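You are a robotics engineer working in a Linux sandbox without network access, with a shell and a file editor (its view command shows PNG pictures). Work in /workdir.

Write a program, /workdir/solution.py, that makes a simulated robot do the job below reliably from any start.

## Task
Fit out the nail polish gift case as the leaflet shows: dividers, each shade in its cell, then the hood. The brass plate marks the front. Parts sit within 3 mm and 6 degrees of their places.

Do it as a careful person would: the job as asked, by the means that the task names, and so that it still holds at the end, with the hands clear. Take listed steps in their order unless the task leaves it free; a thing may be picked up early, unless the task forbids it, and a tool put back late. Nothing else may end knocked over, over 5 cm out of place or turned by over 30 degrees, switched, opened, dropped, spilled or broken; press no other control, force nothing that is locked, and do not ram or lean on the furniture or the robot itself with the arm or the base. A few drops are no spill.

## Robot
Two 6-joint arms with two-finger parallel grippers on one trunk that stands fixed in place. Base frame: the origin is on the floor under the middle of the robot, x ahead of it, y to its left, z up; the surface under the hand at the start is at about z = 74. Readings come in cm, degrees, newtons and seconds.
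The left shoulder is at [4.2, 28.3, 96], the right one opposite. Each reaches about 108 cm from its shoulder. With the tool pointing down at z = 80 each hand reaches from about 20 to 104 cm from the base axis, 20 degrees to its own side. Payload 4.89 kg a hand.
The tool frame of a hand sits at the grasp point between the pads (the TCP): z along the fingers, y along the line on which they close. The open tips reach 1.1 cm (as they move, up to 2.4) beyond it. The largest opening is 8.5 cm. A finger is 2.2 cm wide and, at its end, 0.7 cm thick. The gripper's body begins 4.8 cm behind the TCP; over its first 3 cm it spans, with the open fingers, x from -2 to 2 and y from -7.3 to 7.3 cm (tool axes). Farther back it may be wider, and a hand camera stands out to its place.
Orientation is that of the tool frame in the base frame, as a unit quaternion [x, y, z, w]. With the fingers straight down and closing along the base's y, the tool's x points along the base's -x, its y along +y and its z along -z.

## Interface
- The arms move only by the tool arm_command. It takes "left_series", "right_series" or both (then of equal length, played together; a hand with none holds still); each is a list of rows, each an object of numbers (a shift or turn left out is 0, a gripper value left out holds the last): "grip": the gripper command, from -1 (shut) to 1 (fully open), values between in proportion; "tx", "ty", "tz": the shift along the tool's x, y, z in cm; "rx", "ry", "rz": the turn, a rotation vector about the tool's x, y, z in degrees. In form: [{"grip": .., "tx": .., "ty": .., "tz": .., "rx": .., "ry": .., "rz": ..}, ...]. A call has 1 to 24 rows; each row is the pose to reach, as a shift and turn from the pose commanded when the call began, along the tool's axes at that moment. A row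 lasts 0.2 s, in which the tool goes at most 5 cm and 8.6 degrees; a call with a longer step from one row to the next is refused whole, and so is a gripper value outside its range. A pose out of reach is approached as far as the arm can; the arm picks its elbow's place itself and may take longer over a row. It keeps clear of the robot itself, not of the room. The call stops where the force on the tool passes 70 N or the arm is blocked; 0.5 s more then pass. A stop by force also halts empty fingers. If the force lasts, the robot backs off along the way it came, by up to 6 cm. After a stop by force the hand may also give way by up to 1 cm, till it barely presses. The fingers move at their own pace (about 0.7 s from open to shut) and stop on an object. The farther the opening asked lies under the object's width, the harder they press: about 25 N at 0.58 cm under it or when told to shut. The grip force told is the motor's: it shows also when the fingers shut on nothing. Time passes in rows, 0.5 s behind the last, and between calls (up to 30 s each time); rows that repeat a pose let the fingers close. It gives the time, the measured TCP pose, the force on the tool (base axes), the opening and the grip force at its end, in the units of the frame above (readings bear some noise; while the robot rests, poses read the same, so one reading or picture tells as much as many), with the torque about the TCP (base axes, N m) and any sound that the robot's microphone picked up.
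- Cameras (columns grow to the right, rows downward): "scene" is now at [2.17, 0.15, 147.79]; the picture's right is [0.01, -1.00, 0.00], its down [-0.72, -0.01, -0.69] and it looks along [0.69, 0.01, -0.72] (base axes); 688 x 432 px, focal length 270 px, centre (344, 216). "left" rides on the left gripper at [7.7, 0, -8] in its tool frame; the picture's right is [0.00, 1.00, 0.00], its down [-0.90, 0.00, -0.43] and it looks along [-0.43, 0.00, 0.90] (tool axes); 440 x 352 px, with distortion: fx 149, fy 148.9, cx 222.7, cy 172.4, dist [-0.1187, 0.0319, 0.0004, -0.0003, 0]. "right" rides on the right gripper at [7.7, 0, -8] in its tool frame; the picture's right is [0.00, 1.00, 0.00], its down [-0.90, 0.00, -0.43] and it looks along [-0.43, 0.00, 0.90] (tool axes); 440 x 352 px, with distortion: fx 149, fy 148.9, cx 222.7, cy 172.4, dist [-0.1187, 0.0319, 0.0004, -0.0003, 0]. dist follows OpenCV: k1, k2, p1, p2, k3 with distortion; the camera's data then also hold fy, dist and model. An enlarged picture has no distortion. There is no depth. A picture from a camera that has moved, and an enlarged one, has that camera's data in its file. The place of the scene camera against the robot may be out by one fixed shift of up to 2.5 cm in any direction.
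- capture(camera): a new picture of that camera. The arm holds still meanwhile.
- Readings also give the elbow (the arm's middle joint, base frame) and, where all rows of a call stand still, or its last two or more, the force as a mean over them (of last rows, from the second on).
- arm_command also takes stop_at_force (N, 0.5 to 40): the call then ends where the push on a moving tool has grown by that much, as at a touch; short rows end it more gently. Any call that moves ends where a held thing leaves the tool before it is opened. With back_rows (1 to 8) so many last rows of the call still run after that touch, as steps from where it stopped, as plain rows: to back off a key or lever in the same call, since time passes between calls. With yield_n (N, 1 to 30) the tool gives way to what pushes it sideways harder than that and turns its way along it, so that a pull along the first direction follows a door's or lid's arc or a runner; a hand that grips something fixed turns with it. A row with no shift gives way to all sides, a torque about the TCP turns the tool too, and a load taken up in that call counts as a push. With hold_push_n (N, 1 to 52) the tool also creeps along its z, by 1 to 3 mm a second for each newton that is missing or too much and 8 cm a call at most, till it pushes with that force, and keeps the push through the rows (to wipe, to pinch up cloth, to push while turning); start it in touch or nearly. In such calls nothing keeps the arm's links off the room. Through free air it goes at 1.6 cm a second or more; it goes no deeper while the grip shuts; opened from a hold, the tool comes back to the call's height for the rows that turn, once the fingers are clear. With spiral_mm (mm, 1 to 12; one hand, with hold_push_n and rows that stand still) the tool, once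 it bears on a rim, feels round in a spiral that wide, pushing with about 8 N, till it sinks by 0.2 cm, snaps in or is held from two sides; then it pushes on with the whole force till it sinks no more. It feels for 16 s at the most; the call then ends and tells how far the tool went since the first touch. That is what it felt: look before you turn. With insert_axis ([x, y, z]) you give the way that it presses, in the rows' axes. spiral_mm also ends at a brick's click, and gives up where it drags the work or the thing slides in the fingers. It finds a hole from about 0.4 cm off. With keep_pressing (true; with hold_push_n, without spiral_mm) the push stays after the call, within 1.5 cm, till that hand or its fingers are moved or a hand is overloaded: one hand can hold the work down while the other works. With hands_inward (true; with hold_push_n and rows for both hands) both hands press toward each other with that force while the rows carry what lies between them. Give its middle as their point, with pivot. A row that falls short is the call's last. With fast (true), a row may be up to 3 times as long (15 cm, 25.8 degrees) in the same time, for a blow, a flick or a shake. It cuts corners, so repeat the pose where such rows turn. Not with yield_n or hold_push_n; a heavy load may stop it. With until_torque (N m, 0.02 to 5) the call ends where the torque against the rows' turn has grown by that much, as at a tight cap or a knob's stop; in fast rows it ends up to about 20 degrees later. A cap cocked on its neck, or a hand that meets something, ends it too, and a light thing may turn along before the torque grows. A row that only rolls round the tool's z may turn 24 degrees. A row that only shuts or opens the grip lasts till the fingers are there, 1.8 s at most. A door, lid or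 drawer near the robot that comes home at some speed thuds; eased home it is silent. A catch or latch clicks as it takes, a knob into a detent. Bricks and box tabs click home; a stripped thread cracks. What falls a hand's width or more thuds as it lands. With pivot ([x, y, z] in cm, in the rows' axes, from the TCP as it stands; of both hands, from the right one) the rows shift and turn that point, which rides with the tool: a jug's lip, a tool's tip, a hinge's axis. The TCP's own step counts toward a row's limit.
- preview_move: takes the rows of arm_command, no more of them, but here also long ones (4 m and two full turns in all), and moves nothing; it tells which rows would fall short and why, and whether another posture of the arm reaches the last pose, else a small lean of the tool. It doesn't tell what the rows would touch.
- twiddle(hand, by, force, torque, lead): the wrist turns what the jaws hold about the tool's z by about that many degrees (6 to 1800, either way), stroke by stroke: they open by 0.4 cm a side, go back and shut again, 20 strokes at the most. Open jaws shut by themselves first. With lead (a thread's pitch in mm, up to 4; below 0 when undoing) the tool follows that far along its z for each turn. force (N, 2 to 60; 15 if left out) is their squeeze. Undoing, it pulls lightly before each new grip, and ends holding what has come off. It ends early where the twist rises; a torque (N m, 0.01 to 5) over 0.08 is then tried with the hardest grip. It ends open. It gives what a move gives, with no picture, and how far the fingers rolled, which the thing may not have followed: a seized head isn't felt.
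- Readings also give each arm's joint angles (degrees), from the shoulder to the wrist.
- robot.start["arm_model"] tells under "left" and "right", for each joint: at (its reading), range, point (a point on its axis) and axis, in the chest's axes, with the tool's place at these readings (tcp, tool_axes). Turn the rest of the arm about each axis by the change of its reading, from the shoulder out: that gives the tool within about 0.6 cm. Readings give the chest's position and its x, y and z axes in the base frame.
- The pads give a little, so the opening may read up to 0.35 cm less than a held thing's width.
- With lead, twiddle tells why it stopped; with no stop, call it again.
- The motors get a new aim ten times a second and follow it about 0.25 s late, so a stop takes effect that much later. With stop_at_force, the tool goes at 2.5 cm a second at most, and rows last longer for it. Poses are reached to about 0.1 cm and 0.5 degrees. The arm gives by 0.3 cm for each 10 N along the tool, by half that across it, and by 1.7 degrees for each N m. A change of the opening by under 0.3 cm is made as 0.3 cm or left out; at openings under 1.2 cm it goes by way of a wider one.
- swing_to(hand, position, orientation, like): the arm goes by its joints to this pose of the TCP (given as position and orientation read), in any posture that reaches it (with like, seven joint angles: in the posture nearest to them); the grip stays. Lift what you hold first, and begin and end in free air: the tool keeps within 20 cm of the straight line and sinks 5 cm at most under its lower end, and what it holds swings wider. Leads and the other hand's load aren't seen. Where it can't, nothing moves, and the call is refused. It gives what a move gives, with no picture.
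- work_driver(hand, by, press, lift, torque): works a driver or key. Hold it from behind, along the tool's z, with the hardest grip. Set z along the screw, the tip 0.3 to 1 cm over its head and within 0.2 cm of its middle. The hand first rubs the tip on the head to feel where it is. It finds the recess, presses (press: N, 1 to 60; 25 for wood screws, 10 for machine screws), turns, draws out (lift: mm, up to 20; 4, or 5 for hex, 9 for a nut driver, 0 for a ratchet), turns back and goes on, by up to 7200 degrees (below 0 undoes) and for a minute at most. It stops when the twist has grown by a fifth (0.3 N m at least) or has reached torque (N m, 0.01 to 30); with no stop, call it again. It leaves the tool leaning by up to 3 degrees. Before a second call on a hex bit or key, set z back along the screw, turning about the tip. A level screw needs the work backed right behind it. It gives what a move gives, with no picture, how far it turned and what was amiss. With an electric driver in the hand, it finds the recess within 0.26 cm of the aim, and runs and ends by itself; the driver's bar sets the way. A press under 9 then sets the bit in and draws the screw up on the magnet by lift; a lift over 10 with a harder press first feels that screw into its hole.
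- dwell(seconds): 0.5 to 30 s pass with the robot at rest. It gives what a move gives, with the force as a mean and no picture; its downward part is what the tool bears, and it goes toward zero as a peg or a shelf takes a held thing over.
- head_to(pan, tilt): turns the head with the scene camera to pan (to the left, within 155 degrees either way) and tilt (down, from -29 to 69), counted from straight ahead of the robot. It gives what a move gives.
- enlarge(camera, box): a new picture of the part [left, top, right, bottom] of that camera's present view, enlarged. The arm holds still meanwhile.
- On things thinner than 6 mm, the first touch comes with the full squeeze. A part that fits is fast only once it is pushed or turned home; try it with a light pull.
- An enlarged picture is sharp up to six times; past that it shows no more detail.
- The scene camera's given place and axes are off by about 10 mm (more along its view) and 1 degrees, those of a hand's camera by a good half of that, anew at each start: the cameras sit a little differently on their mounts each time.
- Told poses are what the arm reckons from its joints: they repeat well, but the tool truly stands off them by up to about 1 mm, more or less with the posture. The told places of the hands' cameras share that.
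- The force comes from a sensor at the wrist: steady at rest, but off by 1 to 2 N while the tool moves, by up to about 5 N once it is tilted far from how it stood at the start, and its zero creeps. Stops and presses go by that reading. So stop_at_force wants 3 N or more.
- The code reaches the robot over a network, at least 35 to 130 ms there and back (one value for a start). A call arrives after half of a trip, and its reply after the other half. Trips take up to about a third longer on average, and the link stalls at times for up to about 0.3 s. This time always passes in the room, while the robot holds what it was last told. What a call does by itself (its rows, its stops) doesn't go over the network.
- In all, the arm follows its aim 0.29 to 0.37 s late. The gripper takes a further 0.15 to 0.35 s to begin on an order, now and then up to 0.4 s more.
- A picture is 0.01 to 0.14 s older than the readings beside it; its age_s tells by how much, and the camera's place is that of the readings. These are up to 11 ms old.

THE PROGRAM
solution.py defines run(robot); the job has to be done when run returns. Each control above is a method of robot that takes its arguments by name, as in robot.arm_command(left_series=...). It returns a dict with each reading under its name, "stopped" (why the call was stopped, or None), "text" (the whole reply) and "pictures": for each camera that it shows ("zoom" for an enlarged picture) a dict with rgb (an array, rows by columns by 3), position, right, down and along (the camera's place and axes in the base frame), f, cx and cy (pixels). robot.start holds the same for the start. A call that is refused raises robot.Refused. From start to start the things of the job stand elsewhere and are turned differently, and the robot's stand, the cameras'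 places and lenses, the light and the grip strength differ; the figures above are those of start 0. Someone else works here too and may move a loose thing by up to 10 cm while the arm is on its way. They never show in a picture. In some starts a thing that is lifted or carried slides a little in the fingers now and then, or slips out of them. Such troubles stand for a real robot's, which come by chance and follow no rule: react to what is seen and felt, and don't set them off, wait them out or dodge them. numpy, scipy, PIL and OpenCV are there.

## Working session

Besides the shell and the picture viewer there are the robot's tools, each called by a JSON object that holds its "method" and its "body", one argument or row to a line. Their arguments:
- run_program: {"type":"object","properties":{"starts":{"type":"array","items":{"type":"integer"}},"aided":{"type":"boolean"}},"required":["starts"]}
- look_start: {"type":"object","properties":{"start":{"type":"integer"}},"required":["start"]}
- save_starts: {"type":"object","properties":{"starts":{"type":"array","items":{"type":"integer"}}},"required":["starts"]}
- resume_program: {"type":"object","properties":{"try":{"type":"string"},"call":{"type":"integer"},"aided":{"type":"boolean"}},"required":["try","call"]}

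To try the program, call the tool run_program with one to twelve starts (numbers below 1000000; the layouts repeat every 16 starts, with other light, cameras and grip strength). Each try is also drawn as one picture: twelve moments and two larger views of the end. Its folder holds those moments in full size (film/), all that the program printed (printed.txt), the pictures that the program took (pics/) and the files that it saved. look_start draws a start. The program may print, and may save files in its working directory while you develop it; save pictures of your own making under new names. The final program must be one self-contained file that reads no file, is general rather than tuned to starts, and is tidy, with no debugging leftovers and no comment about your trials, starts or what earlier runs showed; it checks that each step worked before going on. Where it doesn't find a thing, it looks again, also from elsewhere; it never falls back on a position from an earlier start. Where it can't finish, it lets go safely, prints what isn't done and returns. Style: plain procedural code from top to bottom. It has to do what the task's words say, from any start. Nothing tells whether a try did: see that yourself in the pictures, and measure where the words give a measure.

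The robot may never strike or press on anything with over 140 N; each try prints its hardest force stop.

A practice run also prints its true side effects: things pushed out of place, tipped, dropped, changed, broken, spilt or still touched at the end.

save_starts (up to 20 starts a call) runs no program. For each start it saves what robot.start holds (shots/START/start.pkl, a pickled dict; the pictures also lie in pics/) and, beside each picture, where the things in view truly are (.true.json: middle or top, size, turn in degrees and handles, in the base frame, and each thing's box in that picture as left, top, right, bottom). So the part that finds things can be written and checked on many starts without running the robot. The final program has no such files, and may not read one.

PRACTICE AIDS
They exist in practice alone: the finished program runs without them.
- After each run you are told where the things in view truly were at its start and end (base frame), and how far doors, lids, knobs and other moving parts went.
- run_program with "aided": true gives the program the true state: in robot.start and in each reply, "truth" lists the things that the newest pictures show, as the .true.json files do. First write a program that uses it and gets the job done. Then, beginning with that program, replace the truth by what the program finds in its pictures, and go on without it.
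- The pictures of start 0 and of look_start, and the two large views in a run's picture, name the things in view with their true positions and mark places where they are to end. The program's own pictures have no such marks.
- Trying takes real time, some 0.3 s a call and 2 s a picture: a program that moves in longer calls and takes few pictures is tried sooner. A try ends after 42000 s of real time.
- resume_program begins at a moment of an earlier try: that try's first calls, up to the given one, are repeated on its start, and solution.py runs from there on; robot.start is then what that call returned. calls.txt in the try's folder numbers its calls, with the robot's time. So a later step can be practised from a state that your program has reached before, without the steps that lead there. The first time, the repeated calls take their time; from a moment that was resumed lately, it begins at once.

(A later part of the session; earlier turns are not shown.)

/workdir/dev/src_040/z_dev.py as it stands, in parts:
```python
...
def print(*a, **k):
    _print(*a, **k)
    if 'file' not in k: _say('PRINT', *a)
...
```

{"method": "run_program", "body": {
  "starts": [1000,1001,1002,1003,1004,1005,1006,1007,1008,1009,1010,1011]
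}}

```text
start 1000: the program ran to its end; ended at 669 s after 365 calls; force stops 0; side effects: none; picture: runs/041_start1000/film.png
truly, at the start (base frame, cm): gift case middle [80.4, 0.6, 75.6], turned -90.0 degrees; pink divider middle [75.5, -17.0, 76.1], turned -90.0 degrees; pink divider middle [79.5, -17.0, 76.1], turned -90.0 degrees; cream divider middle [83.5, -17.0, 76.1], turned -90.0 degrees; cream divider middle [87.5, -17.0, 76.1], turned -90.0 degrees; red polish bottle middle [82.0, 18.8, 77.7], turned 120.0 degrees; orange polish bottle middle [78.4, 27.0, 77.7], turned -168.0 degrees; yellow polish bottle middle [97.6, 1.2, 77.7], turned 101.0 degrees; pink polish bottle middle [62.7, 4.1, 77.7], turned -32.0 degrees; white polish bottle middle [96.7, 16.7, 77.7], turned -154.0 degrees; green polish bottle middle [89.7, 18.1, 77.7], turned 146.0 degrees; purple polish bottle middle [91.4, 2.9, 77.7], turned 121.0 degrees; blue polish bottle middle [74.4, 19.2, 77.7], turned -70.0 degrees; teal polish bottle middle [68.7, -7.1, 77.7], turned -50.0 degrees; clear hood middle [94.9, -38.8, 78.4], turned 147.0 degrees
truly, at the end (base frame, cm): gift case middle [80.3, 0.5, 75.6], turned -90.0 degrees; pink divider middle [78.5, 0.5, 76.1], turned -90.0 degrees; pink divider middle [82.1, 0.5, 76.1], turned -90.0 degrees; cream divider middle [80.3, -1.3, 76.1], turned 0.0 degrees; cream divider middle [80.3, 2.4, 76.1], turned 180.0 degrees; red polish bottle middle [83.8, 4.2, 78.3], turned 90.0 degrees; orange polish bottle middle [83.9, 0.5, 78.3], turned 180.0 degrees; yellow polish bottle middle [83.9, -3.2, 78.3], turned 90.0 degrees; pink polish bottle middle [80.3, 4.2, 78.3], turned 0.0 degrees; white polish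 bottle middle [80.3, 0.5, 78.3], turned 180.0 degrees; green polish bottle middle [80.3, -3.1, 78.3], turned -179.0 degrees; purple polish bottle middle [76.6, 4.2, 78.3], turned 91.0 degrees; blue polish bottle middle [76.6, 0.5, 78.3], turned -92.0 degrees; teal polish bottle middle [76.6, -3.2, 78.3], turned -90.0 degrees; clear hood middle [80.3, 0.5, 80.6], turned 180.0 degrees
The gift case is fitted out.

start 1001: the program ran to its end; ended at 817 s after 441 calls; force stops 0; side effects: none; picture: runs/041_start1001/film.png
truly, at the start (base frame, cm): gift case middle [52.8, -28.2, 75.6], turned 100.0 degrees; pink divider middle [65.5, -32.0, 76.1], turned -90.0 degrees; pink divider middle [69.5, -32.0, 76.1], turned -90.0 degrees; cream divider middle [73.5, -32.0, 76.1], turned -90.0 degrees; cream divider middle [77.5, -32.0, 76.1], turned -90.0 degrees; red polish bottle middle [62.2, 9.8, 77.7], turned -103.0 degrees; orange polish bottle middle [75.1, 16.7, 77.7], turned -178.0 degrees; yellow polish bottle middle [68.1, 18.6, 77.7], turned 126.0 degrees; pink polish bottle middle [57.2, -8.0, 77.7], turned -20.0 degrees; white polish bottle middle [85.8, 1.9, 77.7], turned 75.0 degrees; green polish bottle middle [84.9, -30.2, 77.7], turned 37.0 degrees; purple polish bottle middle [71.5, -3.1, 77.7], turned 68.0 degrees; blue polish bottle middle [75.7, -11.5, 77.7], turned 43.0 degrees; teal polish bottle middle [64.3, -6.7, 77.7], turned -110.0 degrees; clear hood middle [78.2, -51.0, 78.4], turned -98.0 degrees
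truly, at the end (base frame, cm): gift case middle [51.7, -28.7, 75.6], turned 104.0 degrees; pink divider middle [49.9, -29.1, 76.1], turned -76.0 degrees; pink divider middle [53.4, -28.2, 76.1], turned 104.0 degrees; cream divider middle [52.1, -30.5, 76.1], turned -166.0 degrees; cream divider middle [51.2, -26.9, 76.1], turned 14.0 degrees; red polish bottle middle [49.1, -33.1, 78.3], turned -76.0 degrees; orange polish bottle middle [48.1, -29.6, 78.3], turned -166.0 degrees; yellow polish bottle middle [47.3, -26.1, 78.3], turned 104.0 degrees; pink polish bottle middle [52.6, -32.2, 78.3], turned 14.0 degrees; white polish bottle middle [51.5, -28.6, 78.3], turned 102.0 degrees; green polish bottle middle [50.8, -25.1, 78.3], turned 15.0 degrees; purple polish bottle middle [56.0, -31.3, 78.3], turned 104.0 degrees; blue polish bottle middle [55.2, -27.7, 78.3], turned 15.0 degrees; teal polish bottle middle [54.2, -24.2, 78.3], turned -76.0 degrees; clear hood middle [51.6, -28.7, 80.6], turned -76.0 degrees
front pink divider: the right hand was stopped: stopped in row 8 (right hand): the held thing left the tool; the commanded pose is now the measured one
front pink divider: the right hand was stopped: stopped in row 5 (right hand): the held thing left the tool; the commanded pose is now the measured one
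front pink divider: the case has moved
The gift case is fitted out.

start 1002: the program ran to its end; ended at 725 s after 390 calls; force stops 0; side effects: none; picture: runs/041_start1002/film.png
truly, at the start (base frame, cm): gift case middle [74.7, -5.7, 75.6], turned 84.0 degrees; pink divider middle [80.5, -22.0, 76.1], turned -90.0 degrees; pink divider middle [84.5, -22.0, 76.1], turned -90.0 degrees; cream divider middle [88.5, -22.0, 76.1], turned -90.0 degrees; cream divider middle [92.5, -22.0, 76.1], turned -90.0 degrees; red polish bottle middle [88.4, -4.2, 77.7], turned 24.0 degrees; orange polish bottle middle [80.0, 17.8, 77.7], turned -46.0 degrees; yellow polish bottle middle [88.4, 12.4, 77.7], turned -61.0 degrees; pink polish bottle middle [106.3, 14.6, 77.7], turned 46.0 degrees; white polish bottle middle [77.8, 8.7, 77.7], turned 120.0 degrees; green polish bottle middle [94.3, -9.7, 77.7], turned 62.0 degrees; purple polish bottle middle [70.2, 15.6, 77.7], turned -87.0 degrees; blue polish bottle middle [94.2, 6.5, 77.7], turned -28.0 degrees; teal polish bottle middle [62.7, 19.6, 77.7], turned 162.0 degrees; clear hood middle [83.2, -50.5, 78.4], turned 171.0 degrees
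truly, at the end (base frame, cm): gift case middle [74.6, -5.6, 75.6], turned 84.0 degrees; pink divider middle [72.8, -5.4, 76.1], turned -96.0 degrees; pink divider middle [76.4, -5.7, 76.1], turned -96.0 degrees; cream divider middle [74.8, -3.8, 76.1], turned -5.0 degrees; cream divider middle [74.4, -7.4, 76.1], turned -6.0 degrees; red polish bottle middle [70.7, -8.8, 78.3], turned 83.0 degrees; orange polish bottle middle [71.0, -5.3, 78.3], turned -5.0 degrees; yellow polish bottle middle [71.3, -1.6, 78.3], turned -95.0 degrees; pink polish bottle middle [74.3, -9.2, 78.3], turned -5.0 degrees; white polish bottle middle [74.6, -5.6, 78.3], turned 84.0 degrees; green polish bottle middle [74.9, -1.9, 78.3], turned 83.0 degrees; purple polish bottle middle [77.9, -9.5, 78.3], turned -96.0 degrees; blue polish bottle middle [78.2, -5.9, 78.3], turned -93.0 degrees; teal polish bottle middle [78.7, -2.4, 78.3], turned 175.0 degrees; clear hood middle [74.7, -5.5, 80.6], turned 175.0 degrees
The gift case is fitted out.

start 1003: the program ran to its end; ended at 866 s after 466 calls; force stops 0; side effects: none; picture: runs/041_start1003/film.png
truly, at the start (base frame, cm): gift case middle [77.3, -2.1, 75.6], turned -91.0 degrees; pink divider middle [70.5, -22.0, 76.1], turned -90.0 degrees; pink divider middle [74.5, -22.0, 76.1], turned -90.0 degrees; cream divider middle [78.5, -22.0, 76.1], turned -90.0 degrees; cream divider middle [82.5, -22.0, 76.1], turned -90.0 degrees; red polish bottle middle [83.5, 19.1, 77.7], turned 105.0 degrees; orange polish bottle middle [82.5, 29.8, 77.7], turned -10.0 degrees; yellow polish bottle middle [84.3, 8.0, 77.7], turned -109.0 degrees; pink polish bottle middle [68.1, 21.6, 77.7], turned -152.0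 degrees; white polish bottle middle [54.2, -1.7, 77.7], turned -50.0 degrees; green polish bottle middle [60.6, -2.5, 77.7], turned -22.0 degrees; purple polish bottle middle [66.4, 11.9, 77.7], turned -102.0 degrees; blue polish bottle middle [91.9, 23.4, 77.7], turned -35.0 degrees; teal polish bottle middle [89.2, -10.0, 77.7], turned 5.0 degrees; clear hood middle [78.0, -43.3, 78.4], turned 18.0 degrees
truly, at the end (base frame, cm): gift case middle [77.3, -2.2, 75.6], turned -91.0 degrees; pink divider middle [75.5, -2.1, 76.1], turned -91.0 degrees; pink divider middle [79.1, -2.2, 76.1], turned -91.0 degrees; cream divider middle [77.3, -0.3, 76.1], turned -1.0 degrees; cream divider middle [77.3, -4.0, 76.1], turned -1.0 degrees; red polish bottle middle [81.1, 1.4, 78.3], turned 89.0 degrees; orange polish bottle middle [80.9, -2.2, 78.3], turned -2.0 degrees; yellow polish bottle middle [80.9, -5.8, 78.3], turned -91.0 degrees; pink polish bottle middle [77.3, 1.5, 78.3], turned 179.0 degrees; white polish bottle middle [77.3, -2.2, 78.3], turned -91.0 degrees; green polish bottle middle [77.3, -5.9, 78.3], turned -91.0 degrees; purple polish bottle middle [73.7, 1.6, 78.3], turned -91.0 degrees; blue polish bottle middle [73.7, -2.1, 78.3], turned 1.0 degrees; teal polish bottle middle [73.7, -5.7, 78.3], turned 179.0 degrees; clear hood middle [77.3, -2.1, 80.6], turned -1.0 degrees
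back pink divider: the right hand was stopped: stopped in row 5 (right hand): the held thing left the tool; the commanded pose is now the measured one
green polish: the left hand was stopped: stopped in row 7 (left hand): the held thing left the tool; the commanded pose is now the measured one
teal polish: the right hand was stopped: stopped in row 7 (right hand): the held thing left the tool; the commanded pose is now the measured one
The gift case is fitted out.

start 1004: the program ran to its end; ended at 792 s after 416 calls; force stops 0; side effects: none; picture: runs/041_start1004/film.png
truly, at the start (base frame, cm): gift case middle [68.8, -13.0, 75.6], turned -42.0 degrees; pink divider middle [80.5, -32.0, 76.1], turned -90.0 degrees; pink divider middle [84.5, -32.0, 76.1], turned -90.0 degrees; cream divider middle [88.5, -32.0, 76.1], turned -90.0 degrees; cream divider middle [92.5, -32.0, 76.1], turned -90.0 degrees; red polish bottle middle [96.4, -9.1, 77.7], turned 115.0 degrees; orange polish bottle middle [80.2, 13.8, 77.7], turned -121.0 degrees; yellow polish bottle middle [96.9, -18.5, 77.7], turned -113.0 degrees; pink polish bottle middle [91.0, 9.5, 77.7], turned 158.0 degrees; white polish bottle middle [87.5, -3.4, 77.7], turned -24.0 degrees; green polish bottle middle [73.9, -28.5, 77.7], turned 25.0 degrees; purple polish bottle middle [103.6, 2.4, 77.7], turned 99.0 degrees; blue polish bottle middle [83.6, -21.5, 77.7], turned -102.0 degrees; teal polish bottle middle [85.3, 19.5, 77.7], turned -100.0 degrees; clear hood middle [85.7, -49.4, 78.4], turned -52.0 degrees
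truly, at the end (base frame, cm): gift case middle [68.8, -13.0, 75.6], turned -43.0 degrees; pink divider middle [67.6, -14.3, 76.1], turned -43.0 degrees; pink divider middle [70.0, -11.7, 76.1], turned -43.0 degrees; cream divider middle [70.2, -14.3, 76.1], turned -133.0 degrees; cream divider middle [67.5, -11.8, 76.1], turned -133.0 degrees; red polish bottle middle [68.5, -7.8, 78.3], turned 139.0 degrees; orange polish bottle middle [71.3, -10.4, 78.3], turned -132.0 degrees; yellow polish bottle middle [74.0, -12.8, 78.3], turned -132.0 degrees; pink polish bottle middle [66.1, -10.6, 78.3], turned 137.0 degrees; white polish bottle middle [68.9, -13.0, 78.3], turned -43.0 degrees; green polish bottle middle [71.5, -15.5, 78.3], turned 47.0 degrees; purple polish bottle middle [63.7, -13.2, 78.3], turned 137.0 degrees; blue polish bottle middle [66.3, -15.6, 78.3], turned -132.0 degrees; teal polish bottle middle [69.0, -18.2, 78.3], turned -132.0 degrees; clear hood middle [68.7, -13.0, 80.6], turned -43.0 degrees
hood: the right hand was stopped: stopped in row 7 (right hand): the held thing left the tool; the commanded pose is now the measured one
hood: the right hand was stopped: stopped in row 4 (right hand): the held thing left the tool; the commanded pose is now the measured one
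The gift case is fitted out.

start 1005: the program ran to its end; ended at 869 s after 486 calls; force stops 0; side effects: none; picture: runs/041_start1005/film.png
truly, at the start (base frame, cm): gift case middle [91.6, -10.1, 75.6], turned -12.0 degrees; pink divider middle [75.5, -27.0, 76.1], turned -90.0 degrees; pink divider middle [79.5, -27.0, 76.1], turned -90.0 degrees; cream divider middle [83.5, -27.0, 76.1], turned -90.0 degrees; cream divider middle [87.5, -27.0, 76.1], turned -90.0 degrees; red polish bottle middle [63.5, -11.6, 77.7], turned 28.0 degrees; orange polish bottle middle [86.2, 9.0, 77.7], turned 0.0 degrees; yellow polish bottle middle [91.6, 13.5, 77.7], turned -77.0 degrees; pink polish bottle middle [94.4, 3.3, 77.7], turned -169.0 degrees; white polish bottle middle [59.2, -0.8, 77.7], turned -32.0 degrees; green polish bottle middle [75.4, 10.7, 77.7], turned -24.0 degrees; purple polish bottle middle [77.9, -1.3, 77.7], turned -27.0 degrees; blue polish bottle middle [94.3, -21.7, 77.7], turned -97.0 degrees; teal polish bottle middle [73.9, -14.8, 77.7], turned 66.0 degrees; clear hood middle [68.3, -53.3, 78.4], turned 117.0 degrees
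truly, at the end (base frame, cm): gift case middle [91.5, -10.1, 75.6], turned -12.0 degrees; pink divider middle [91.9, -8.3, 76.1], turned -12.0 degrees; pink divider middle [91.1, -11.8, 76.1], turned -12.0 degrees; cream divider middle [89.7, -9.7, 76.1], turned -103.0 degrees; cream divider middle [93.3, -10.4, 76.1], turned -102.0 degrees; red polish bottle middle [88.7, -5.9, 78.3], turned -12.0 degrees; orange polish bottle middle [92.2, -6.6, 78.3], turned -12.0 degrees; yellow polish bottle middle [95.8, -7.4, 78.3], turned -103.0 degrees; pink polish bottle middle [88.0, -9.3, 78.3], turned 167.0 degrees; white polish bottle middle [91.5, -10.1, 78.3], turned -13.0 degrees; green polish bottle middle [95.1, -10.9, 78.3], turned -13.0 degrees; purple polish bottle middle [87.2, -12.9, 78.3], turned 77.0 degrees; blue polish bottle middle [90.7, -13.7, 78.3], turned -102.0 degrees; teal polish bottle middle [94.2, -14.4, 78.3], turned 78.0 degrees; clear hood middle [91.5, -10.1, 80.6], turned 168.0 degrees
right cream divider: it does not go into its seat
purple polish: the right hand was stopped: stopped in row 7 (right hand): the held thing left the tool; the commanded pose is now the measured one
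The gift case is fitted out.

start 1006: the program ran to its end; ended at 720 s after 385 calls; force stops 0; side effects: none; picture: runs/041_start1006/film.png
truly, at the start (base frame, cm): gift case middle [64.2, -6.3, 75.6], turned 29.0 degrees; pink divider middle [70.5, -27.0, 76.1], turned -90.0 degrees; pink divider middle [74.5, -27.0, 76.1], turned -90.0 degrees; cream divider middle [78.5, -27.0, 76.1], turned -90.0 degrees; cream divider middle [82.5, -27.0, 76.1], turned -90.0 degrees; red polish bottle middle [78.3, -12.4, 77.7], turned -153.0 degrees; orange polish bottle middle [69.8, 26.2, 77.7], turned -105.0 degrees; yellow polish bottle middle [78.8, 7.8, 77.7], turned -71.0 degrees; pink polish bottle middle [79.8, 1.0, 77.7], turned 41.0 degrees; white polish bottle middle [77.6, 14.5, 77.7], turned -27.0 degrees; green polish bottle middle [91.0, -3.7, 77.7], turned -76.0 degrees; purple polish bottle middle [89.1, -11.5, 77.7], turned 21.0 degrees; blue polish bottle middle [81.1, -6.0, 77.7], turned -69.0 degrees; teal polish bottle middle [53.4, 9.4, 77.7], turned 156.0 degrees; clear hood middle [72.4, -46.1, 78.4], turned -136.0 degrees
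truly, at the end (base frame, cm): gift case middle [64.3, -6.2, 75.6], turned 29.0 degrees; pink divider middle [63.4, -4.6, 76.1], turned 29.0 degrees; pink divider middle [65.1, -7.8, 76.1], turned -151.0 degrees; cream divider middle [65.9, -5.3, 76.1], turned -61.0 degrees; cream divider middle [62.7, -7.1, 76.1], turned -61.0 degrees; red polish bottle middle [59.3, -4.8, 78.3], turned -150.0 degrees; orange polish bottle middle [62.5, -3.1, 78.3], turned -63.0 degrees; yellow polish bottle middle [65.6, -1.3, 78.3], turned -61.0 degrees; pink polish bottle middle [61.1, -7.9, 78.3], turned 29.0 degrees; white polish bottle middle [64.2, -6.3, 78.3], turned -62.0 degrees; green polish bottle middle [67.4, -4.4, 78.3], turned -62.0 degrees; purple polish bottle middle [62.8, -11.1, 78.3], turned 29.0 degrees; blue polish bottle middle [66.0, -9.3, 78.3], turned -61.0 degrees; teal polish bottle middle [69.2, -7.5, 78.3], turned 121.0 degrees; clear hood middle [64.3, -6.2, 80.6], turned -151.0 degrees
The gift case is fitted out.

start 1007: the program ran to its end; ended at 696 s after 377 calls; force stops 0; side effects: none; picture: runs/041_start1007/film.png
truly, at the start (base frame, cm): gift case middle [72.3, 0.3, 75.6], turned -109.0 degrees; pink divider middle [70.5, -17.0, 76.1], turned -90.0 degrees; pink divider middle [74.5, -17.0, 76.1], turned -90.0 degrees; cream divider middle [78.5, -17.0, 76.1], turned -90.0 degrees; cream divider middle [82.5, -17.0, 76.1], turned -90.0 degrees; red polish bottle middle [89.6, 3.6, 77.7], turned 150.0 degrees; orange polish bottle middle [80.3, 11.8, 77.7], turned -81.0 degrees; yellow polish bottle middle [87.0, -11.4, 77.7], turned 137.0 degrees; pink polish bottle middle [57.7, 13.0, 77.7],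 turned -65.0 degrees; white polish bottle middle [84.4, 6.7, 77.7], turned 99.0 degrees; green polish bottle middle [69.5, 21.6, 77.7], turned -150.0 degrees; purple polish bottle middle [64.8, 15.4, 77.7], turned 99.0 degrees; blue polish bottle middle [57.7, -9.0, 77.7], turned -49.0 degrees; teal polish bottle middle [85.3, 19.8, 77.7], turned -30.0 degrees; clear hood middle [89.8, -37.9, 78.4], turned -163.0 degrees
truly, at the end (base frame, cm): gift case middle [72.3, 0.3, 75.6], turned -109.0 degrees; pink divider middle [74.0, -0.3, 76.1], turned -109.0 degrees; pink divider middle [70.6, 0.9, 76.1], turned -109.0 degrees; cream divider middle [72.9, 2.0, 76.1], turned -20.0 degrees; cream divider middle [71.8, -1.4, 76.1], turned -19.0 degrees; red polish bottle middle [76.9, 2.5, 78.3], turned 161.0 degrees; orange polish bottle middle [75.7, -0.9, 78.3], turned -108.0 degrees; yellow polish bottle middle [74.5, -4.3, 78.3], turned 161.0 degrees; pink polish bottle middle [73.5, 3.7, 78.3], turned -110.0 degrees; white polish bottle middle [72.3, 0.3, 78.3], turned 71.0 degrees; green polish bottle middle [71.0, -3.2, 78.3], turned -110.0 degrees; purple polish bottle middle [70.2, 5.0, 78.3], turned 69.0 degrees; blue polish bottle middle [68.9, 1.5, 78.3], turned -19.0 degrees; teal polish bottle middle [67.7, -1.9, 78.3], turned -20.0 degrees; clear hood middle [72.3, 0.3, 80.6], turned 161.0 degrees
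The gift case is fitted out.

start 1008: the program ran to its end; ended at 723 s after 407 calls; force stops 0; side effects: none; picture: runs/041_start1008/film.png
truly, at the start (base frame, cm): gift case middle [63.4, 1.9, 75.6], turned 87.0 degrees; pink divider middle [70.5, -17.0, 76.1], turned -90.0 degrees; pink divider middle [74.5, -17.0, 76.1], turned -90.0 degrees; cream divider middle [78.5, -17.0, 76.1], turned -90.0 degrees; cream divider middle [82.5, -17.0, 76.1], turned -90.0 degrees; red polish bottle middle [84.6, 29.0, 77.7], turned 91.0 degrees; orange polish bottle middle [84.8, -6.5, 77.7], turned 173.0 degrees; yellow polish bottle middle [55.5, -15.3, 77.7], turned -153.0 degrees; pink polish bottle middle [60.2, 28.7, 77.7], turned -23.0 degrees; white polish bottle middle [72.6, 38.8, 77.7], turned -17.0 degrees; green polish bottle middle [76.0, 7.2, 77.7], turned 124.0 degrees; purple polish bottle middle [92.2, 11.1, 77.7], turned -153.0 degrees; blue polish bottle middle [82.5, 21.2, 77.7], turned 107.0 degrees; teal polish bottle middle [63.7, 16.8, 77.7], turned 32.0 degrees; clear hood middle [81.4, -37.3, 78.4], turned -133.0 degrees
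truly, at the end (base frame, cm): gift case middle [63.4, 1.9, 75.6], turned 87.0 degrees; pink divider middle [61.5, 2.0, 76.1], turned -92.0 degrees; pink divider middle [65.2, 1.8, 76.1], turned -92.0 degrees; cream divider middle [63.4, 3.7, 76.1], turned -3.0 degrees; cream divider middle [63.3, 0.1, 76.1], turned -2.0 degrees; red polish bottle middle [59.6, -1.5, 78.3], turned 87.0 degrees; orange polish bottle middle [59.7, 2.1, 78.3], turned 178.0 degrees; yellow polish bottle middle [59.9, 5.7, 78.3], turned 178.0 degrees; pink polish bottle middle [63.2, -1.8, 78.3], turned -2.0 degrees; white polish bottle middle [63.3, 1.9, 78.3], turned -2.0 degrees; green polish bottle middle [63.4, 5.5, 78.3], turned 88.0 degrees; purple polish bottle middle [66.9, -1.9, 78.3], turned 178.0 degrees; blue polish bottle middle [66.9, 1.8, 78.3], turned 88.0 degrees; teal polish bottle middle [67.1, 5.4, 78.3], turned -3.0 degrees; clear hood middle [63.3, 1.9, 80.6], turned -93.0 degrees
The gift case is fitted out.

start 1009: the program ran to its end; ended at 679 s after 375 calls; force stops 0; side effects: none; picture: runs/041_start1009/film.png
truly, at the start (base frame, cm): gift case middle [74.3, -0.2, 75.6], turned -94.0 degrees; pink divider middle [70.5, -17.0, 76.1], turned -90.0 degrees; pink divider middle [74.5, -17.0, 76.1], turned -90.0 degrees; cream divider middle [78.5, -17.0, 76.1], turned -90.0 degrees; cream divider middle [82.5, -17.0, 76.1], turned -90.0 degrees; red polish bottle middle [85.8, 7.5, 77.7], turned 175.0 degrees; orange polish bottle middle [91.1, -10.4, 77.7], turned 32.0 degrees; yellow polish bottle middle [61.7, -10.2, 77.7], turned 51.0 degrees; pink polish bottle middle [68.9, 16.8, 77.7], turned -3.0 degrees; white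 polish bottle middle [77.9, 23.3, 77.7], turned -97.0 degrees; green polish bottle middle [61.1, 21.2, 77.7], turned -117.0 degrees; purple polish bottle middle [81.7, 32.0, 77.7], turned 147.0 degrees; blue polish bottle middle [83.8, 38.4, 77.7], turned 26.0 degrees; teal polish bottle middle [74.7, 30.1, 77.7], turned -174.0 degrees; clear hood middle [62.3, -31.5, 78.4], turned -84.0 degrees
truly, at the end (base frame, cm): gift case middle [74.3, -0.2, 75.6], turned -94.0 degrees; pink divider middle [76.1, -0.3, 76.1], turned -94.0 degrees; pink divider middle [72.5, 0.0, 76.1], turned -94.0 degrees; cream divider middle [74.4, 1.7, 76.1], turned -4.0 degrees; cream divider middle [74.1, -2.0, 76.1], turned -4.0 degrees; red polish bottle middle [78.1, 3.2, 78.3], turned 177.0 degrees; orange polish bottle middle [78.0, -0.5, 78.3], turned -3.0 degrees; yellow polish bottle middle [77.6, -4.0, 78.3], turned 86.0 degrees; pink polish bottle middle [74.5, 3.5, 78.3], turned -4.0 degrees; white polish bottle middle [74.3, -0.1, 78.3], turned -94.0 degrees; green polish bottle middle [74.0, -3.8, 78.3], turned -95.0 degrees; purple polish bottle middle [70.8, 3.7, 78.3], turned 176.0 degrees; blue polish bottle middle [70.7, 0.1, 78.3], turned -4.0 degrees; teal polish bottle middle [70.3, -3.6, 78.3], turned 175.0 degrees; clear hood middle [74.3, -0.2, 80.6], turned -94.0 degrees
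left cream divider: the right hand was stopped: stopped in row 5 (right hand): the held thing left the tool; the commanded pose is now the measured one
The gift case is fitted out.

start 1010: the program ran to its end; ended at 656 s after 378 calls; force stops 0; side effects: none; picture: runs/041_start1010/film.png
truly, at the start (base frame, cm): gift case middle [75.7, -0.2, 75.6], turned 98.0 degrees; pink divider middle [75.5, -17.0, 76.1], turned -90.0 degrees; pink divider middle [79.5, -17.0, 76.1], turned -90.0 degrees; cream divider middle [83.5, -17.0, 76.1], turned -90.0 degrees; cream divider middle [87.5, -17.0, 76.1], turned -90.0 degrees; red polish bottle middle [74.8, 14.2, 77.7], turned 18.0 degrees; orange polish bottle middle [85.9, 19.1, 77.7], turned -4.0 degrees; yellow polish bottle middle [68.5, -21.3, 77.7], turned -100.0 degrees; pink polish bottle middle [90.3, -1.5, 77.7], turned 100.0 degrees; white polish bottle middle [89.9, 9.3, 77.7], turned -70.0 degrees; green polish bottle middle [61.9, 16.1, 77.7], turned -7.0 degrees; purple polish bottle middle [67.5, 32.3, 77.7], turned 11.0 degrees; blue polish bottle middle [76.7, 32.0, 77.7], turned -177.0 degrees; teal polish bottle middle [94.5, 25.2, 77.7], turned 84.0 degrees; clear hood middle [79.4, -33.7, 78.4], turned 156.0 degrees
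truly, at the end (base frame, cm): gift case middle [75.7, -0.1, 75.6], turned 98.0 degrees; pink divider middle [73.8, -0.3, 76.1], turned -82.0 degrees; pink divider middle [77.5, 0.2, 76.1], turned -82.0 degrees; cream divider middle [75.4, 1.7, 76.1], turned -172.0 degrees; cream divider middle [75.9, -1.9, 76.1], turned 8.0 degrees; red polish bottle middle [72.5, -4.2, 78.3], turned 7.0 degrees; orange polish bottle middle [72.0, -0.6, 78.3], turned 8.0 degrees; yellow polish bottle middle [71.5, 3.0, 78.3], turned -82.0 degrees; pink polish bottle middle [76.1, -3.8, 78.3], turned 98.0 degrees; white polish bottle middle [75.5, -0.1, 78.3], turned -82.0 degrees; green polish bottle middle [75.1, 3.5, 78.3], turned 8.0 degrees; purple polish bottle middle [79.7, -3.2, 78.3], turned 7.0 degrees; blue polish bottle middle [79.3, 0.4, 78.3], turned -172.0 degrees; teal polish bottle middle [78.8, 4.1, 78.3], turned 98.0 degrees; clear hood middle [75.6, -0.1, 80.6], turned -172.0 degrees
The gift case is fitted out.

start 1011: the program ran to its end; ended at 705 s after 393 calls; force stops 0; side effects: none; picture: runs/041_start1011/film.png
truly, at the start (base frame, cm): gift case middle [77.5, -15.5, 75.6], turned 172.0 degrees; pink divider middle [70.5, -32.0, 76.1], turned -90.0 degrees; pink divider middle [74.5, -32.0, 76.1], turned -90.0 degrees; cream divider middle [78.5, -32.0, 76.1], turned -90.0 degrees; cream divider middle [82.5, -32.0, 76.1], turned -90.0 degrees; red polish bottle middle [79.3, 0.8, 77.7], turned -103.0 degrees; orange polish bottle middle [67.9, 6.7, 77.7], turned 50.0 degrees; yellow polish bottle middle [74.7, 9.5, 77.7], turned 167.0 degrees; pink polish bottle middle [59.8, 7.0, 77.7], turned 144.0 degrees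; white polish bottle middle [93.3, -23.8, 77.7], turned -118.0 degrees; green polish bottle middle [61.4, -12.8, 77.7], turned 150.0 degrees; purple polish bottle middle [67.6, 0.5, 77.7], turned -17.0 degrees; blue polish bottle middle [83.2, 17.2, 77.7], turned -129.0 degrees; teal polish bottle middle [102.1, 4.6, 77.7], turned -72.0 degrees; clear hood middle [84.6, -51.1, 78.4], turned -66.0 degrees
truly, at the end (base frame, cm): gift case middle [77.6, -15.6, 75.6], turned 171.0 degrees; pink divider middle [77.3, -17.4, 76.1], turned -8.0 degrees; pink divider middle [77.9, -13.8, 76.1], turned -8.0 degrees; cream divider middle [79.4, -15.9, 76.1], turned -99.0 degrees; cream divider middle [75.8, -15.3, 76.1], turned -99.0 degrees; red polish bottle middle [80.7, -19.7, 78.3], turned 170.0 degrees; orange polish bottle middle [77.0, -19.1, 78.3], turned 82.0 degrees; yellow polish bottle middle [73.3, -18.6, 78.3], turned 172.0 degrees; pink polish bottle middle [81.2, -16.2, 78.3], turned 172.0 degrees; white polish bottle middle [77.7, -15.5, 78.3], turned -99.0 degrees; green polish bottle middle [74.0, -15.1, 78.3], turned 81.0 degrees; purple polish bottle middle [81.7, -12.5, 78.3], turned -9.0 degrees; blue polish bottle middle [78.2, -12.1, 78.3], turned -98.0 degrees; teal polish bottle middle [74.5, -11.5, 78.3], turned -99.0 degrees; clear hood middle [77.6, -15.6, 80.6], turned -99.0 degrees
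The gift case is fitted out.
```

```bash
cd /workdir/runs; ls 041_start1005; grep -rl "truly" 041_start1005 | head; head -c 600 041_start1005/calls.txt
```

```text
calls.txt
film
film.png
pics
printed.txt
solution.py
1 1.4 s head_to
2 1.6 s capture
3 4.3 s arm_command
4 7.6 s arm_command
5 7.7 s enlarge
6 7.9 s enlarge
7 8.0 s enlarge
8 8.1 s enlarge
9 14.4 s arm_command
10 14.5 s enlarge
11 14.7 s capture
12 14.8 s enlarge
13 19.7 s arm_command
14 19.7 s enlarge
15 23.1 s arm_command
16 23.1 s enlarge
17 25.6 s arm_command
18 25.6 s enlarge
19 29.5 s arm_command
20 29.6 s enlarge
21 32.4 s arm_command
22 32.5 s enlarge
23 35.3 s arm_command
24 35.4 s enlarge
25 37.8 s arm_command
26 37.9 s enlarge
27 43.3 s arm_command
28 45.6 s arm_command
29 50.7 s arm_command
30 51.6 s arm_command
31 51.6 s enlarge
32 
```

View /workdir/runs/041_start1005/film.png

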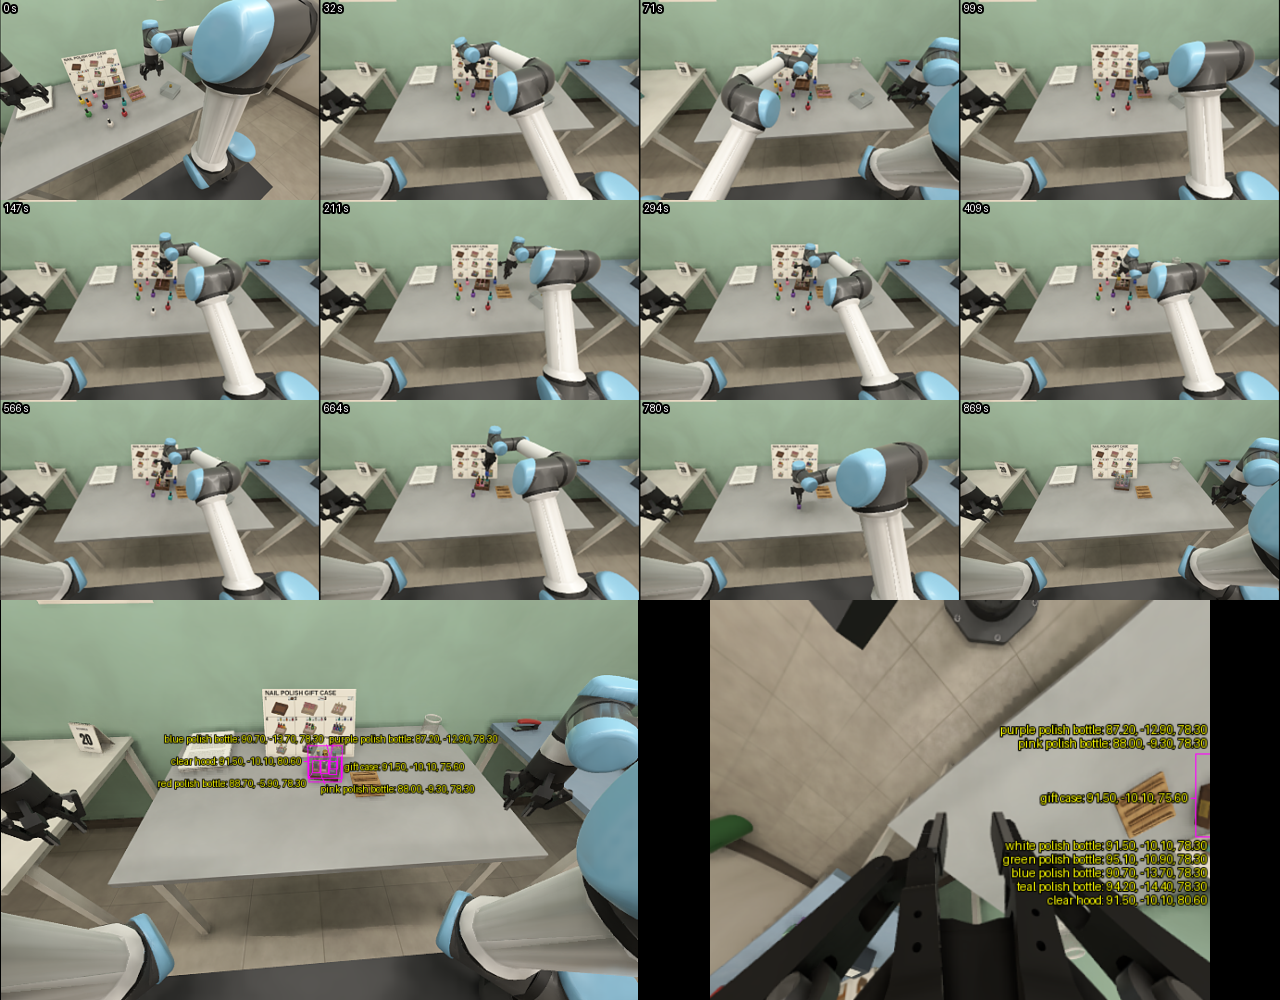

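```bash
cd /workdir/dev; cat > score.py <<'E'
import numpy as np,sys
G,C=1.82,3.65
def score(line):
    n,*v=line.split(); v=np.array(v,float).reshape(15,3); a=np.radians(v[0,2])
    loc=(v[1:,:2]-v[0,:2])@np.array([[np.cos(a),-np.sin(a)],[np.sin(a),np.cos(a)]])
    goals=[(0,G*np.sign(loc[0,1])),(0,-G*np.sign(loc[0,1])),(G*np.sign(loc[2,0]),0),(-G*np.sign(loc[2,0]),0)]+[(x,y) for y in (C,0,-C) for x in (-C,0,C)]+[(0,0)]
    d=v[1:,2]-v[0,2]; d[2:4]+=90; per=np.r_[[180]*4,[90]*10]
    e=np.linalg.norm(loc-goals,axis=1); print(n,'worst mm',round(10*e.max(),1),'worst deg',abs((d+per/2)%per-per/2).max())
for l in sys.stdin:
    if l.strip(): score(l)
E
python3 score.py <<'E'
1000 80.3 0.5 -90 78.5 0.5 -90 82.1 0.5 -90 80.3 -1.3 0 80.3 2.4 180 83.8 4.2 90 83.9 0.5 180 83.9 -3.2 90 80.3 4.2 0 80.3 0.5 180 80.3 -3.1 -179 76.6 4.2 91 76.6 0.5 -92 76.6 -3.2 -90 80.3 0.5 180
1001 51.7 -28.7 104 49.9 -29.1 -76 53.4 -28.2 104 52.1 -30.5 -166 51.2 -26.9 14 49.1 -33.1 -76 48.1 -29.6 -166 47.3 -26.1 104 52.6 -32.2 14 51.5 -28.6 102 50.8 -25.1 15 56.0 -31.3 104 55.2 -27.7 15 54.2 -24.2 -76 51.6 -28.7 -76
1002 74.6 -5.6 84 72.8 -5.4 -96 76.4 -5.7 -96 74.8 -3.8 -5 74.4 -7.4 -6 70.7 -8.8 83 71.0 -5.3 -5 71.3 -1.6 -95 74.3 -9.2 -5 74.6 -5.6 84 74.9 -1.9 83 77.9 -9.5 -96 78.2 -5.9 -93 78.7 -2.4 175 74.7 -5.5 175
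1003 77.3 -2.2 -91 75.5 -2.1 -91 79.1 -2.2 -91 77.3 -0.3 -1 77.3 -4.0 -1 81.1 1.4 89 80.9 -2.2 -2 80.9 -5.8 -91 77.3 1.5 179 77.3 -2.2 -91 77.3 -5.9 -91 73.7 1.6 -91 73.7 -2.1 1 73.7 -5.7 179 77.3 -2.1 -1
1004 68.8 -13.0 -43 67.6 -14.3 -43 70.0 -11.7 -43 70.2 -14.3 -133 67.5 -11.8 -133 68.5 -7.8 139 71.3 -10.4 -132 74.0 -12.8 -132 66.1 -10.6 137 68.9 -13.0 -43 71.5 -15.5 47 63.7 -13.2 137 66.3 -15.6 -132 69.0 -18.2 -132 68.7 -13.0 -43
1005 91.5 -10.1 -12 91.9 -8.3 -12 91.1 -11.8 -12 89.7 -9.7 -103 93.3 -10.4 -102 88.7 -5.9 -12 92.2 -6.6 -12 95.8 -7.4 -103 88.0 -9.3 167 91.5 -10.1 -13 95.1 -10.9 -13 87.2 -12.9 77 90.7 -13.7 -102 94.2 -14.4 78 91.5 -10.1 168
1006 64.3 -6.2 29 63.4 -4.6 29 65.1 -7.8 -151 65.9 -5.3 -61 62.7 -7.1 -61 59.3 -4.8 -150 62.5 -3.1 -63 65.6 -1.3 -61 61.1 -7.9 29 64.2 -6.3 -62 67.4 -4.4 -62 62.8 -11.1 29 66.0 -9.3 -61 69.2 -7.5 121 64.3 -6.2 -151
1007 72.3 0.3 -109 74.0 -0.3 -109 70.6 0.9 -109 72.9 2.0 -20 71.8 -1.4 -19 76.9 2.5 161 75.7 -0.9 -108 74.5 -4.3 161 73.5 3.7 -110 72.3 0.3 71 71.0 -3.2 -110 70.2 5.0 69 68.9 1.5 -19 67.7 -1.9 -20 72.3 0.3 161
1008 63.4 1.9 87 61.5 2.0 -92 65.2 1.8 -92 63.4 3.7 -3 63.3 0.1 -2 59.6 -1.5 87 59.7 2.1 178 59.9 5.7 178 63.2 -1.8 -2 63.3 1.9 -2 63.4 5.5 88 66.9 -1.9 178 66.9 1.8 88 67.1 5.4 -3 63.3 1.9 -93
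1009 74.3 -0.2 -94 76.1 -0.3 -94 72.5 0.0 -94 74.4 1.7 -4 74.1 -2.0 -4 78.1 3.2 177 78.0 -0.5 -3 77.6 -4.0 86 74.5 3.5 -4 74.3 -0.1 -94 74.0 -3.8 -95 70.8 3.7 176 70.7 0.1 -4 70.3 -3.6 175 74.3 -0.2 -94
1010 75.7 -0.1 98 73.8 -0.3 -82 77.5 0.2 -82 75.4 1.7 -172 75.9 -1.9 8 72.5 -4.2 7 72.0 -0.6 8 71.5 3.0 -82 76.1 -3.8 98 75.5 -0.1 -82 75.1 3.5 8 79.7 -3.2 7 79.3 0.4 -172 78.8 4.1 98 75.6 -0.1 -172
1011 77.6 -15.6 171 77.3 -17.4 -8 77.9 -13.8 -8 79.4 -15.9 -99 75.8 -15.3 -99 80.7 -19.7 170 77.0 -19.1 82 73.3 -18.6 172 81.2 -16.2 172 77.7 -15.5 -99 74.0 -15.1 81 81.7 -12.5 -9 78.2 -12.1 -98 74.5 -11.5 -99 77.6 -15.6 -99
E
md5sum ../solution.py ../runs/041_start1000/solution.py; grep -nE "open\(|pickle|truth|DEV|debug|TODO|imwrite" ../solution.py; grep -n "print(" ../solution.py; ls ../runs/041_start1001/pics | wc -l; awk '$2>150 && $2<235 {printf "%s:%s:%s ",$1,$2,substr($4,1,3)}' ../runs/041_start1001/calls.txt; ls ../runs/041_start1001/pics | sed -n '55,100p' | grep png | tr '\n' ' '
```

```text
1000 worst mm 1.6 worst deg 2.0
1001 worst mm 2.2 worst deg 2.0
1002 worst mm 1.4 worst deg 3.0
1003 worst mm 1.4 worst deg 2.0
1004 worst mm 1.3 worst deg 2.0
1005 worst mm 1.3 worst deg 1.0
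1006 worst mm 1.4 worst deg 2.0
1007 worst mm 1.7 worst deg 2.0
1008 worst mm 2.0 worst deg 1.0
1009 worst mm 1.3 worst deg 1.0
1010 worst mm 2.0 worst deg 1.0
1011 worst mm 1.4 worst deg 1.0
c44181523bb746d576afbb6652239588  ../solution.py
c44181523bb746d576afbb6652239588  ../runs/041_start1000/solution.py
2011:        print(f"{what}: {setback}")
2077:    print("Not done: " + ", ".join(left) if left else "The gift case is fitted out.")
230
89:150.1:enl 90:153.6:arm 91:153.7:enl 92:157.2:arm 93:157.2:enl 94:161.5:arm 95:161.6:enl 96:168.2:arm 97:168.3:enl 98:174.2:arm 99:174.2:enl 100:180.9:arm 101:185.8:arm 102:187.8:arm 103:188.7:arm 104:190.3:arm 105:192.2:arm 106:192.2:enl 107:197.7:arm 108:197.7:enl 109:200.5:arm 110:204.8:arm 111:205.7:arm 112:207.8:arm 113:209.5:arm 114:214.4:arm 115:215.3:arm 116:215.3:enl 117:215.4:enl 118:215.5:enl 119:217.8:arm 120:223.0:arm 121:224.1:arm 122:224.2:enl 123:229.7:arm 124:229.8:enl 125:232.6:arm 060_zoom.png 064_zoom.png 067_zoom.png 074_zoom.png 077_zoom.png 096_zoom.png 099_zoom.png 102_zoom.png 110_zoom.png 112_zoom.png 115_zoom.png 117_zoom.png 120_zoom.png 122_zoom.png 131_zoom.png 133_zoom.png 142_zoom.png 143_zoom.png 144_zoom.png 149_zoom.png 152_zoom.png 181_zoom.png 183_zoom.png 
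```

```bash
cd /workdir && md5sum solution.py && wc -l solution.py && python3 -m py_compile solution.py && echo compiled && grep -nE "open\(|pickle|imwrite|imread|truth|np\.save|np\.load|TODO|debug" solution.py; ls runs | tail -15
```

```text
c44181523bb746d576afbb6652239588  solution.py
2077 solution.py
compiled
040_start85
040_start86
040_start87
041_start1000
041_start1001
041_start1002
041_start1003
041_start1004
041_start1005
041_start1006
041_start1007
041_start1008
041_start1009
041_start1010
041_start1011
```

```bash
cd /workdir && for d in runs/041_start*; do echo "== $d"; cat $d/printed.txt | head -30; done
```

```text
== runs/041_start1000
The gift case is fitted out.
== runs/041_start1001
front pink divider: the right hand was stopped: stopped in row 8 (right hand): the held thing left the tool; the commanded pose is now the measured one
front pink divider: the right hand was stopped: stopped in row 5 (right hand): the held thing left the tool; the commanded pose is now the measured one
front pink divider: the case has moved
The gift case is fitted out.
== runs/041_start1002
The gift case is fitted out.
== runs/041_start1003
back pink divider: the right hand was stopped: stopped in row 5 (right hand): the held thing left the tool; the commanded pose is now the measured one
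green polish: the left hand was stopped: stopped in row 7 (left hand): the held thing left the tool; the commanded pose is now the measured one
teal polish: the right hand was stopped: stopped in row 7 (right hand): the held thing left the tool; the commanded pose is now the measured one
The gift case is fitted out.
== runs/041_start1004
hood: the right hand was stopped: stopped in row 7 (right hand): the held thing left the tool; the commanded pose is now the measured one
hood: the right hand was stopped: stopped in row 4 (right hand): the held thing left the tool; the commanded pose is now the measured one
The gift case is fitted out.
== runs/041_start1005
right cream divider: it does not go into its seat
purple polish: the right hand was stopped: stopped in row 7 (right hand): the held thing left the tool; the commanded pose is now the measured one
The gift case is fitted out.
== runs/041_start1006
The gift case is fitted out.
== runs/041_start1007
The gift case is fitted out.
== runs/041_start1008
The gift case is fitted out.
== runs/041_start1009
left cream divider: the right hand was stopped: stopped in row 5 (right hand): the held thing left the tool; the commanded pose is now the measured one
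The gift case is fitted out.
== runs/041_start1010
The gift case is fitted out.
== runs/041_start1011
The gift case is fitted out.
```

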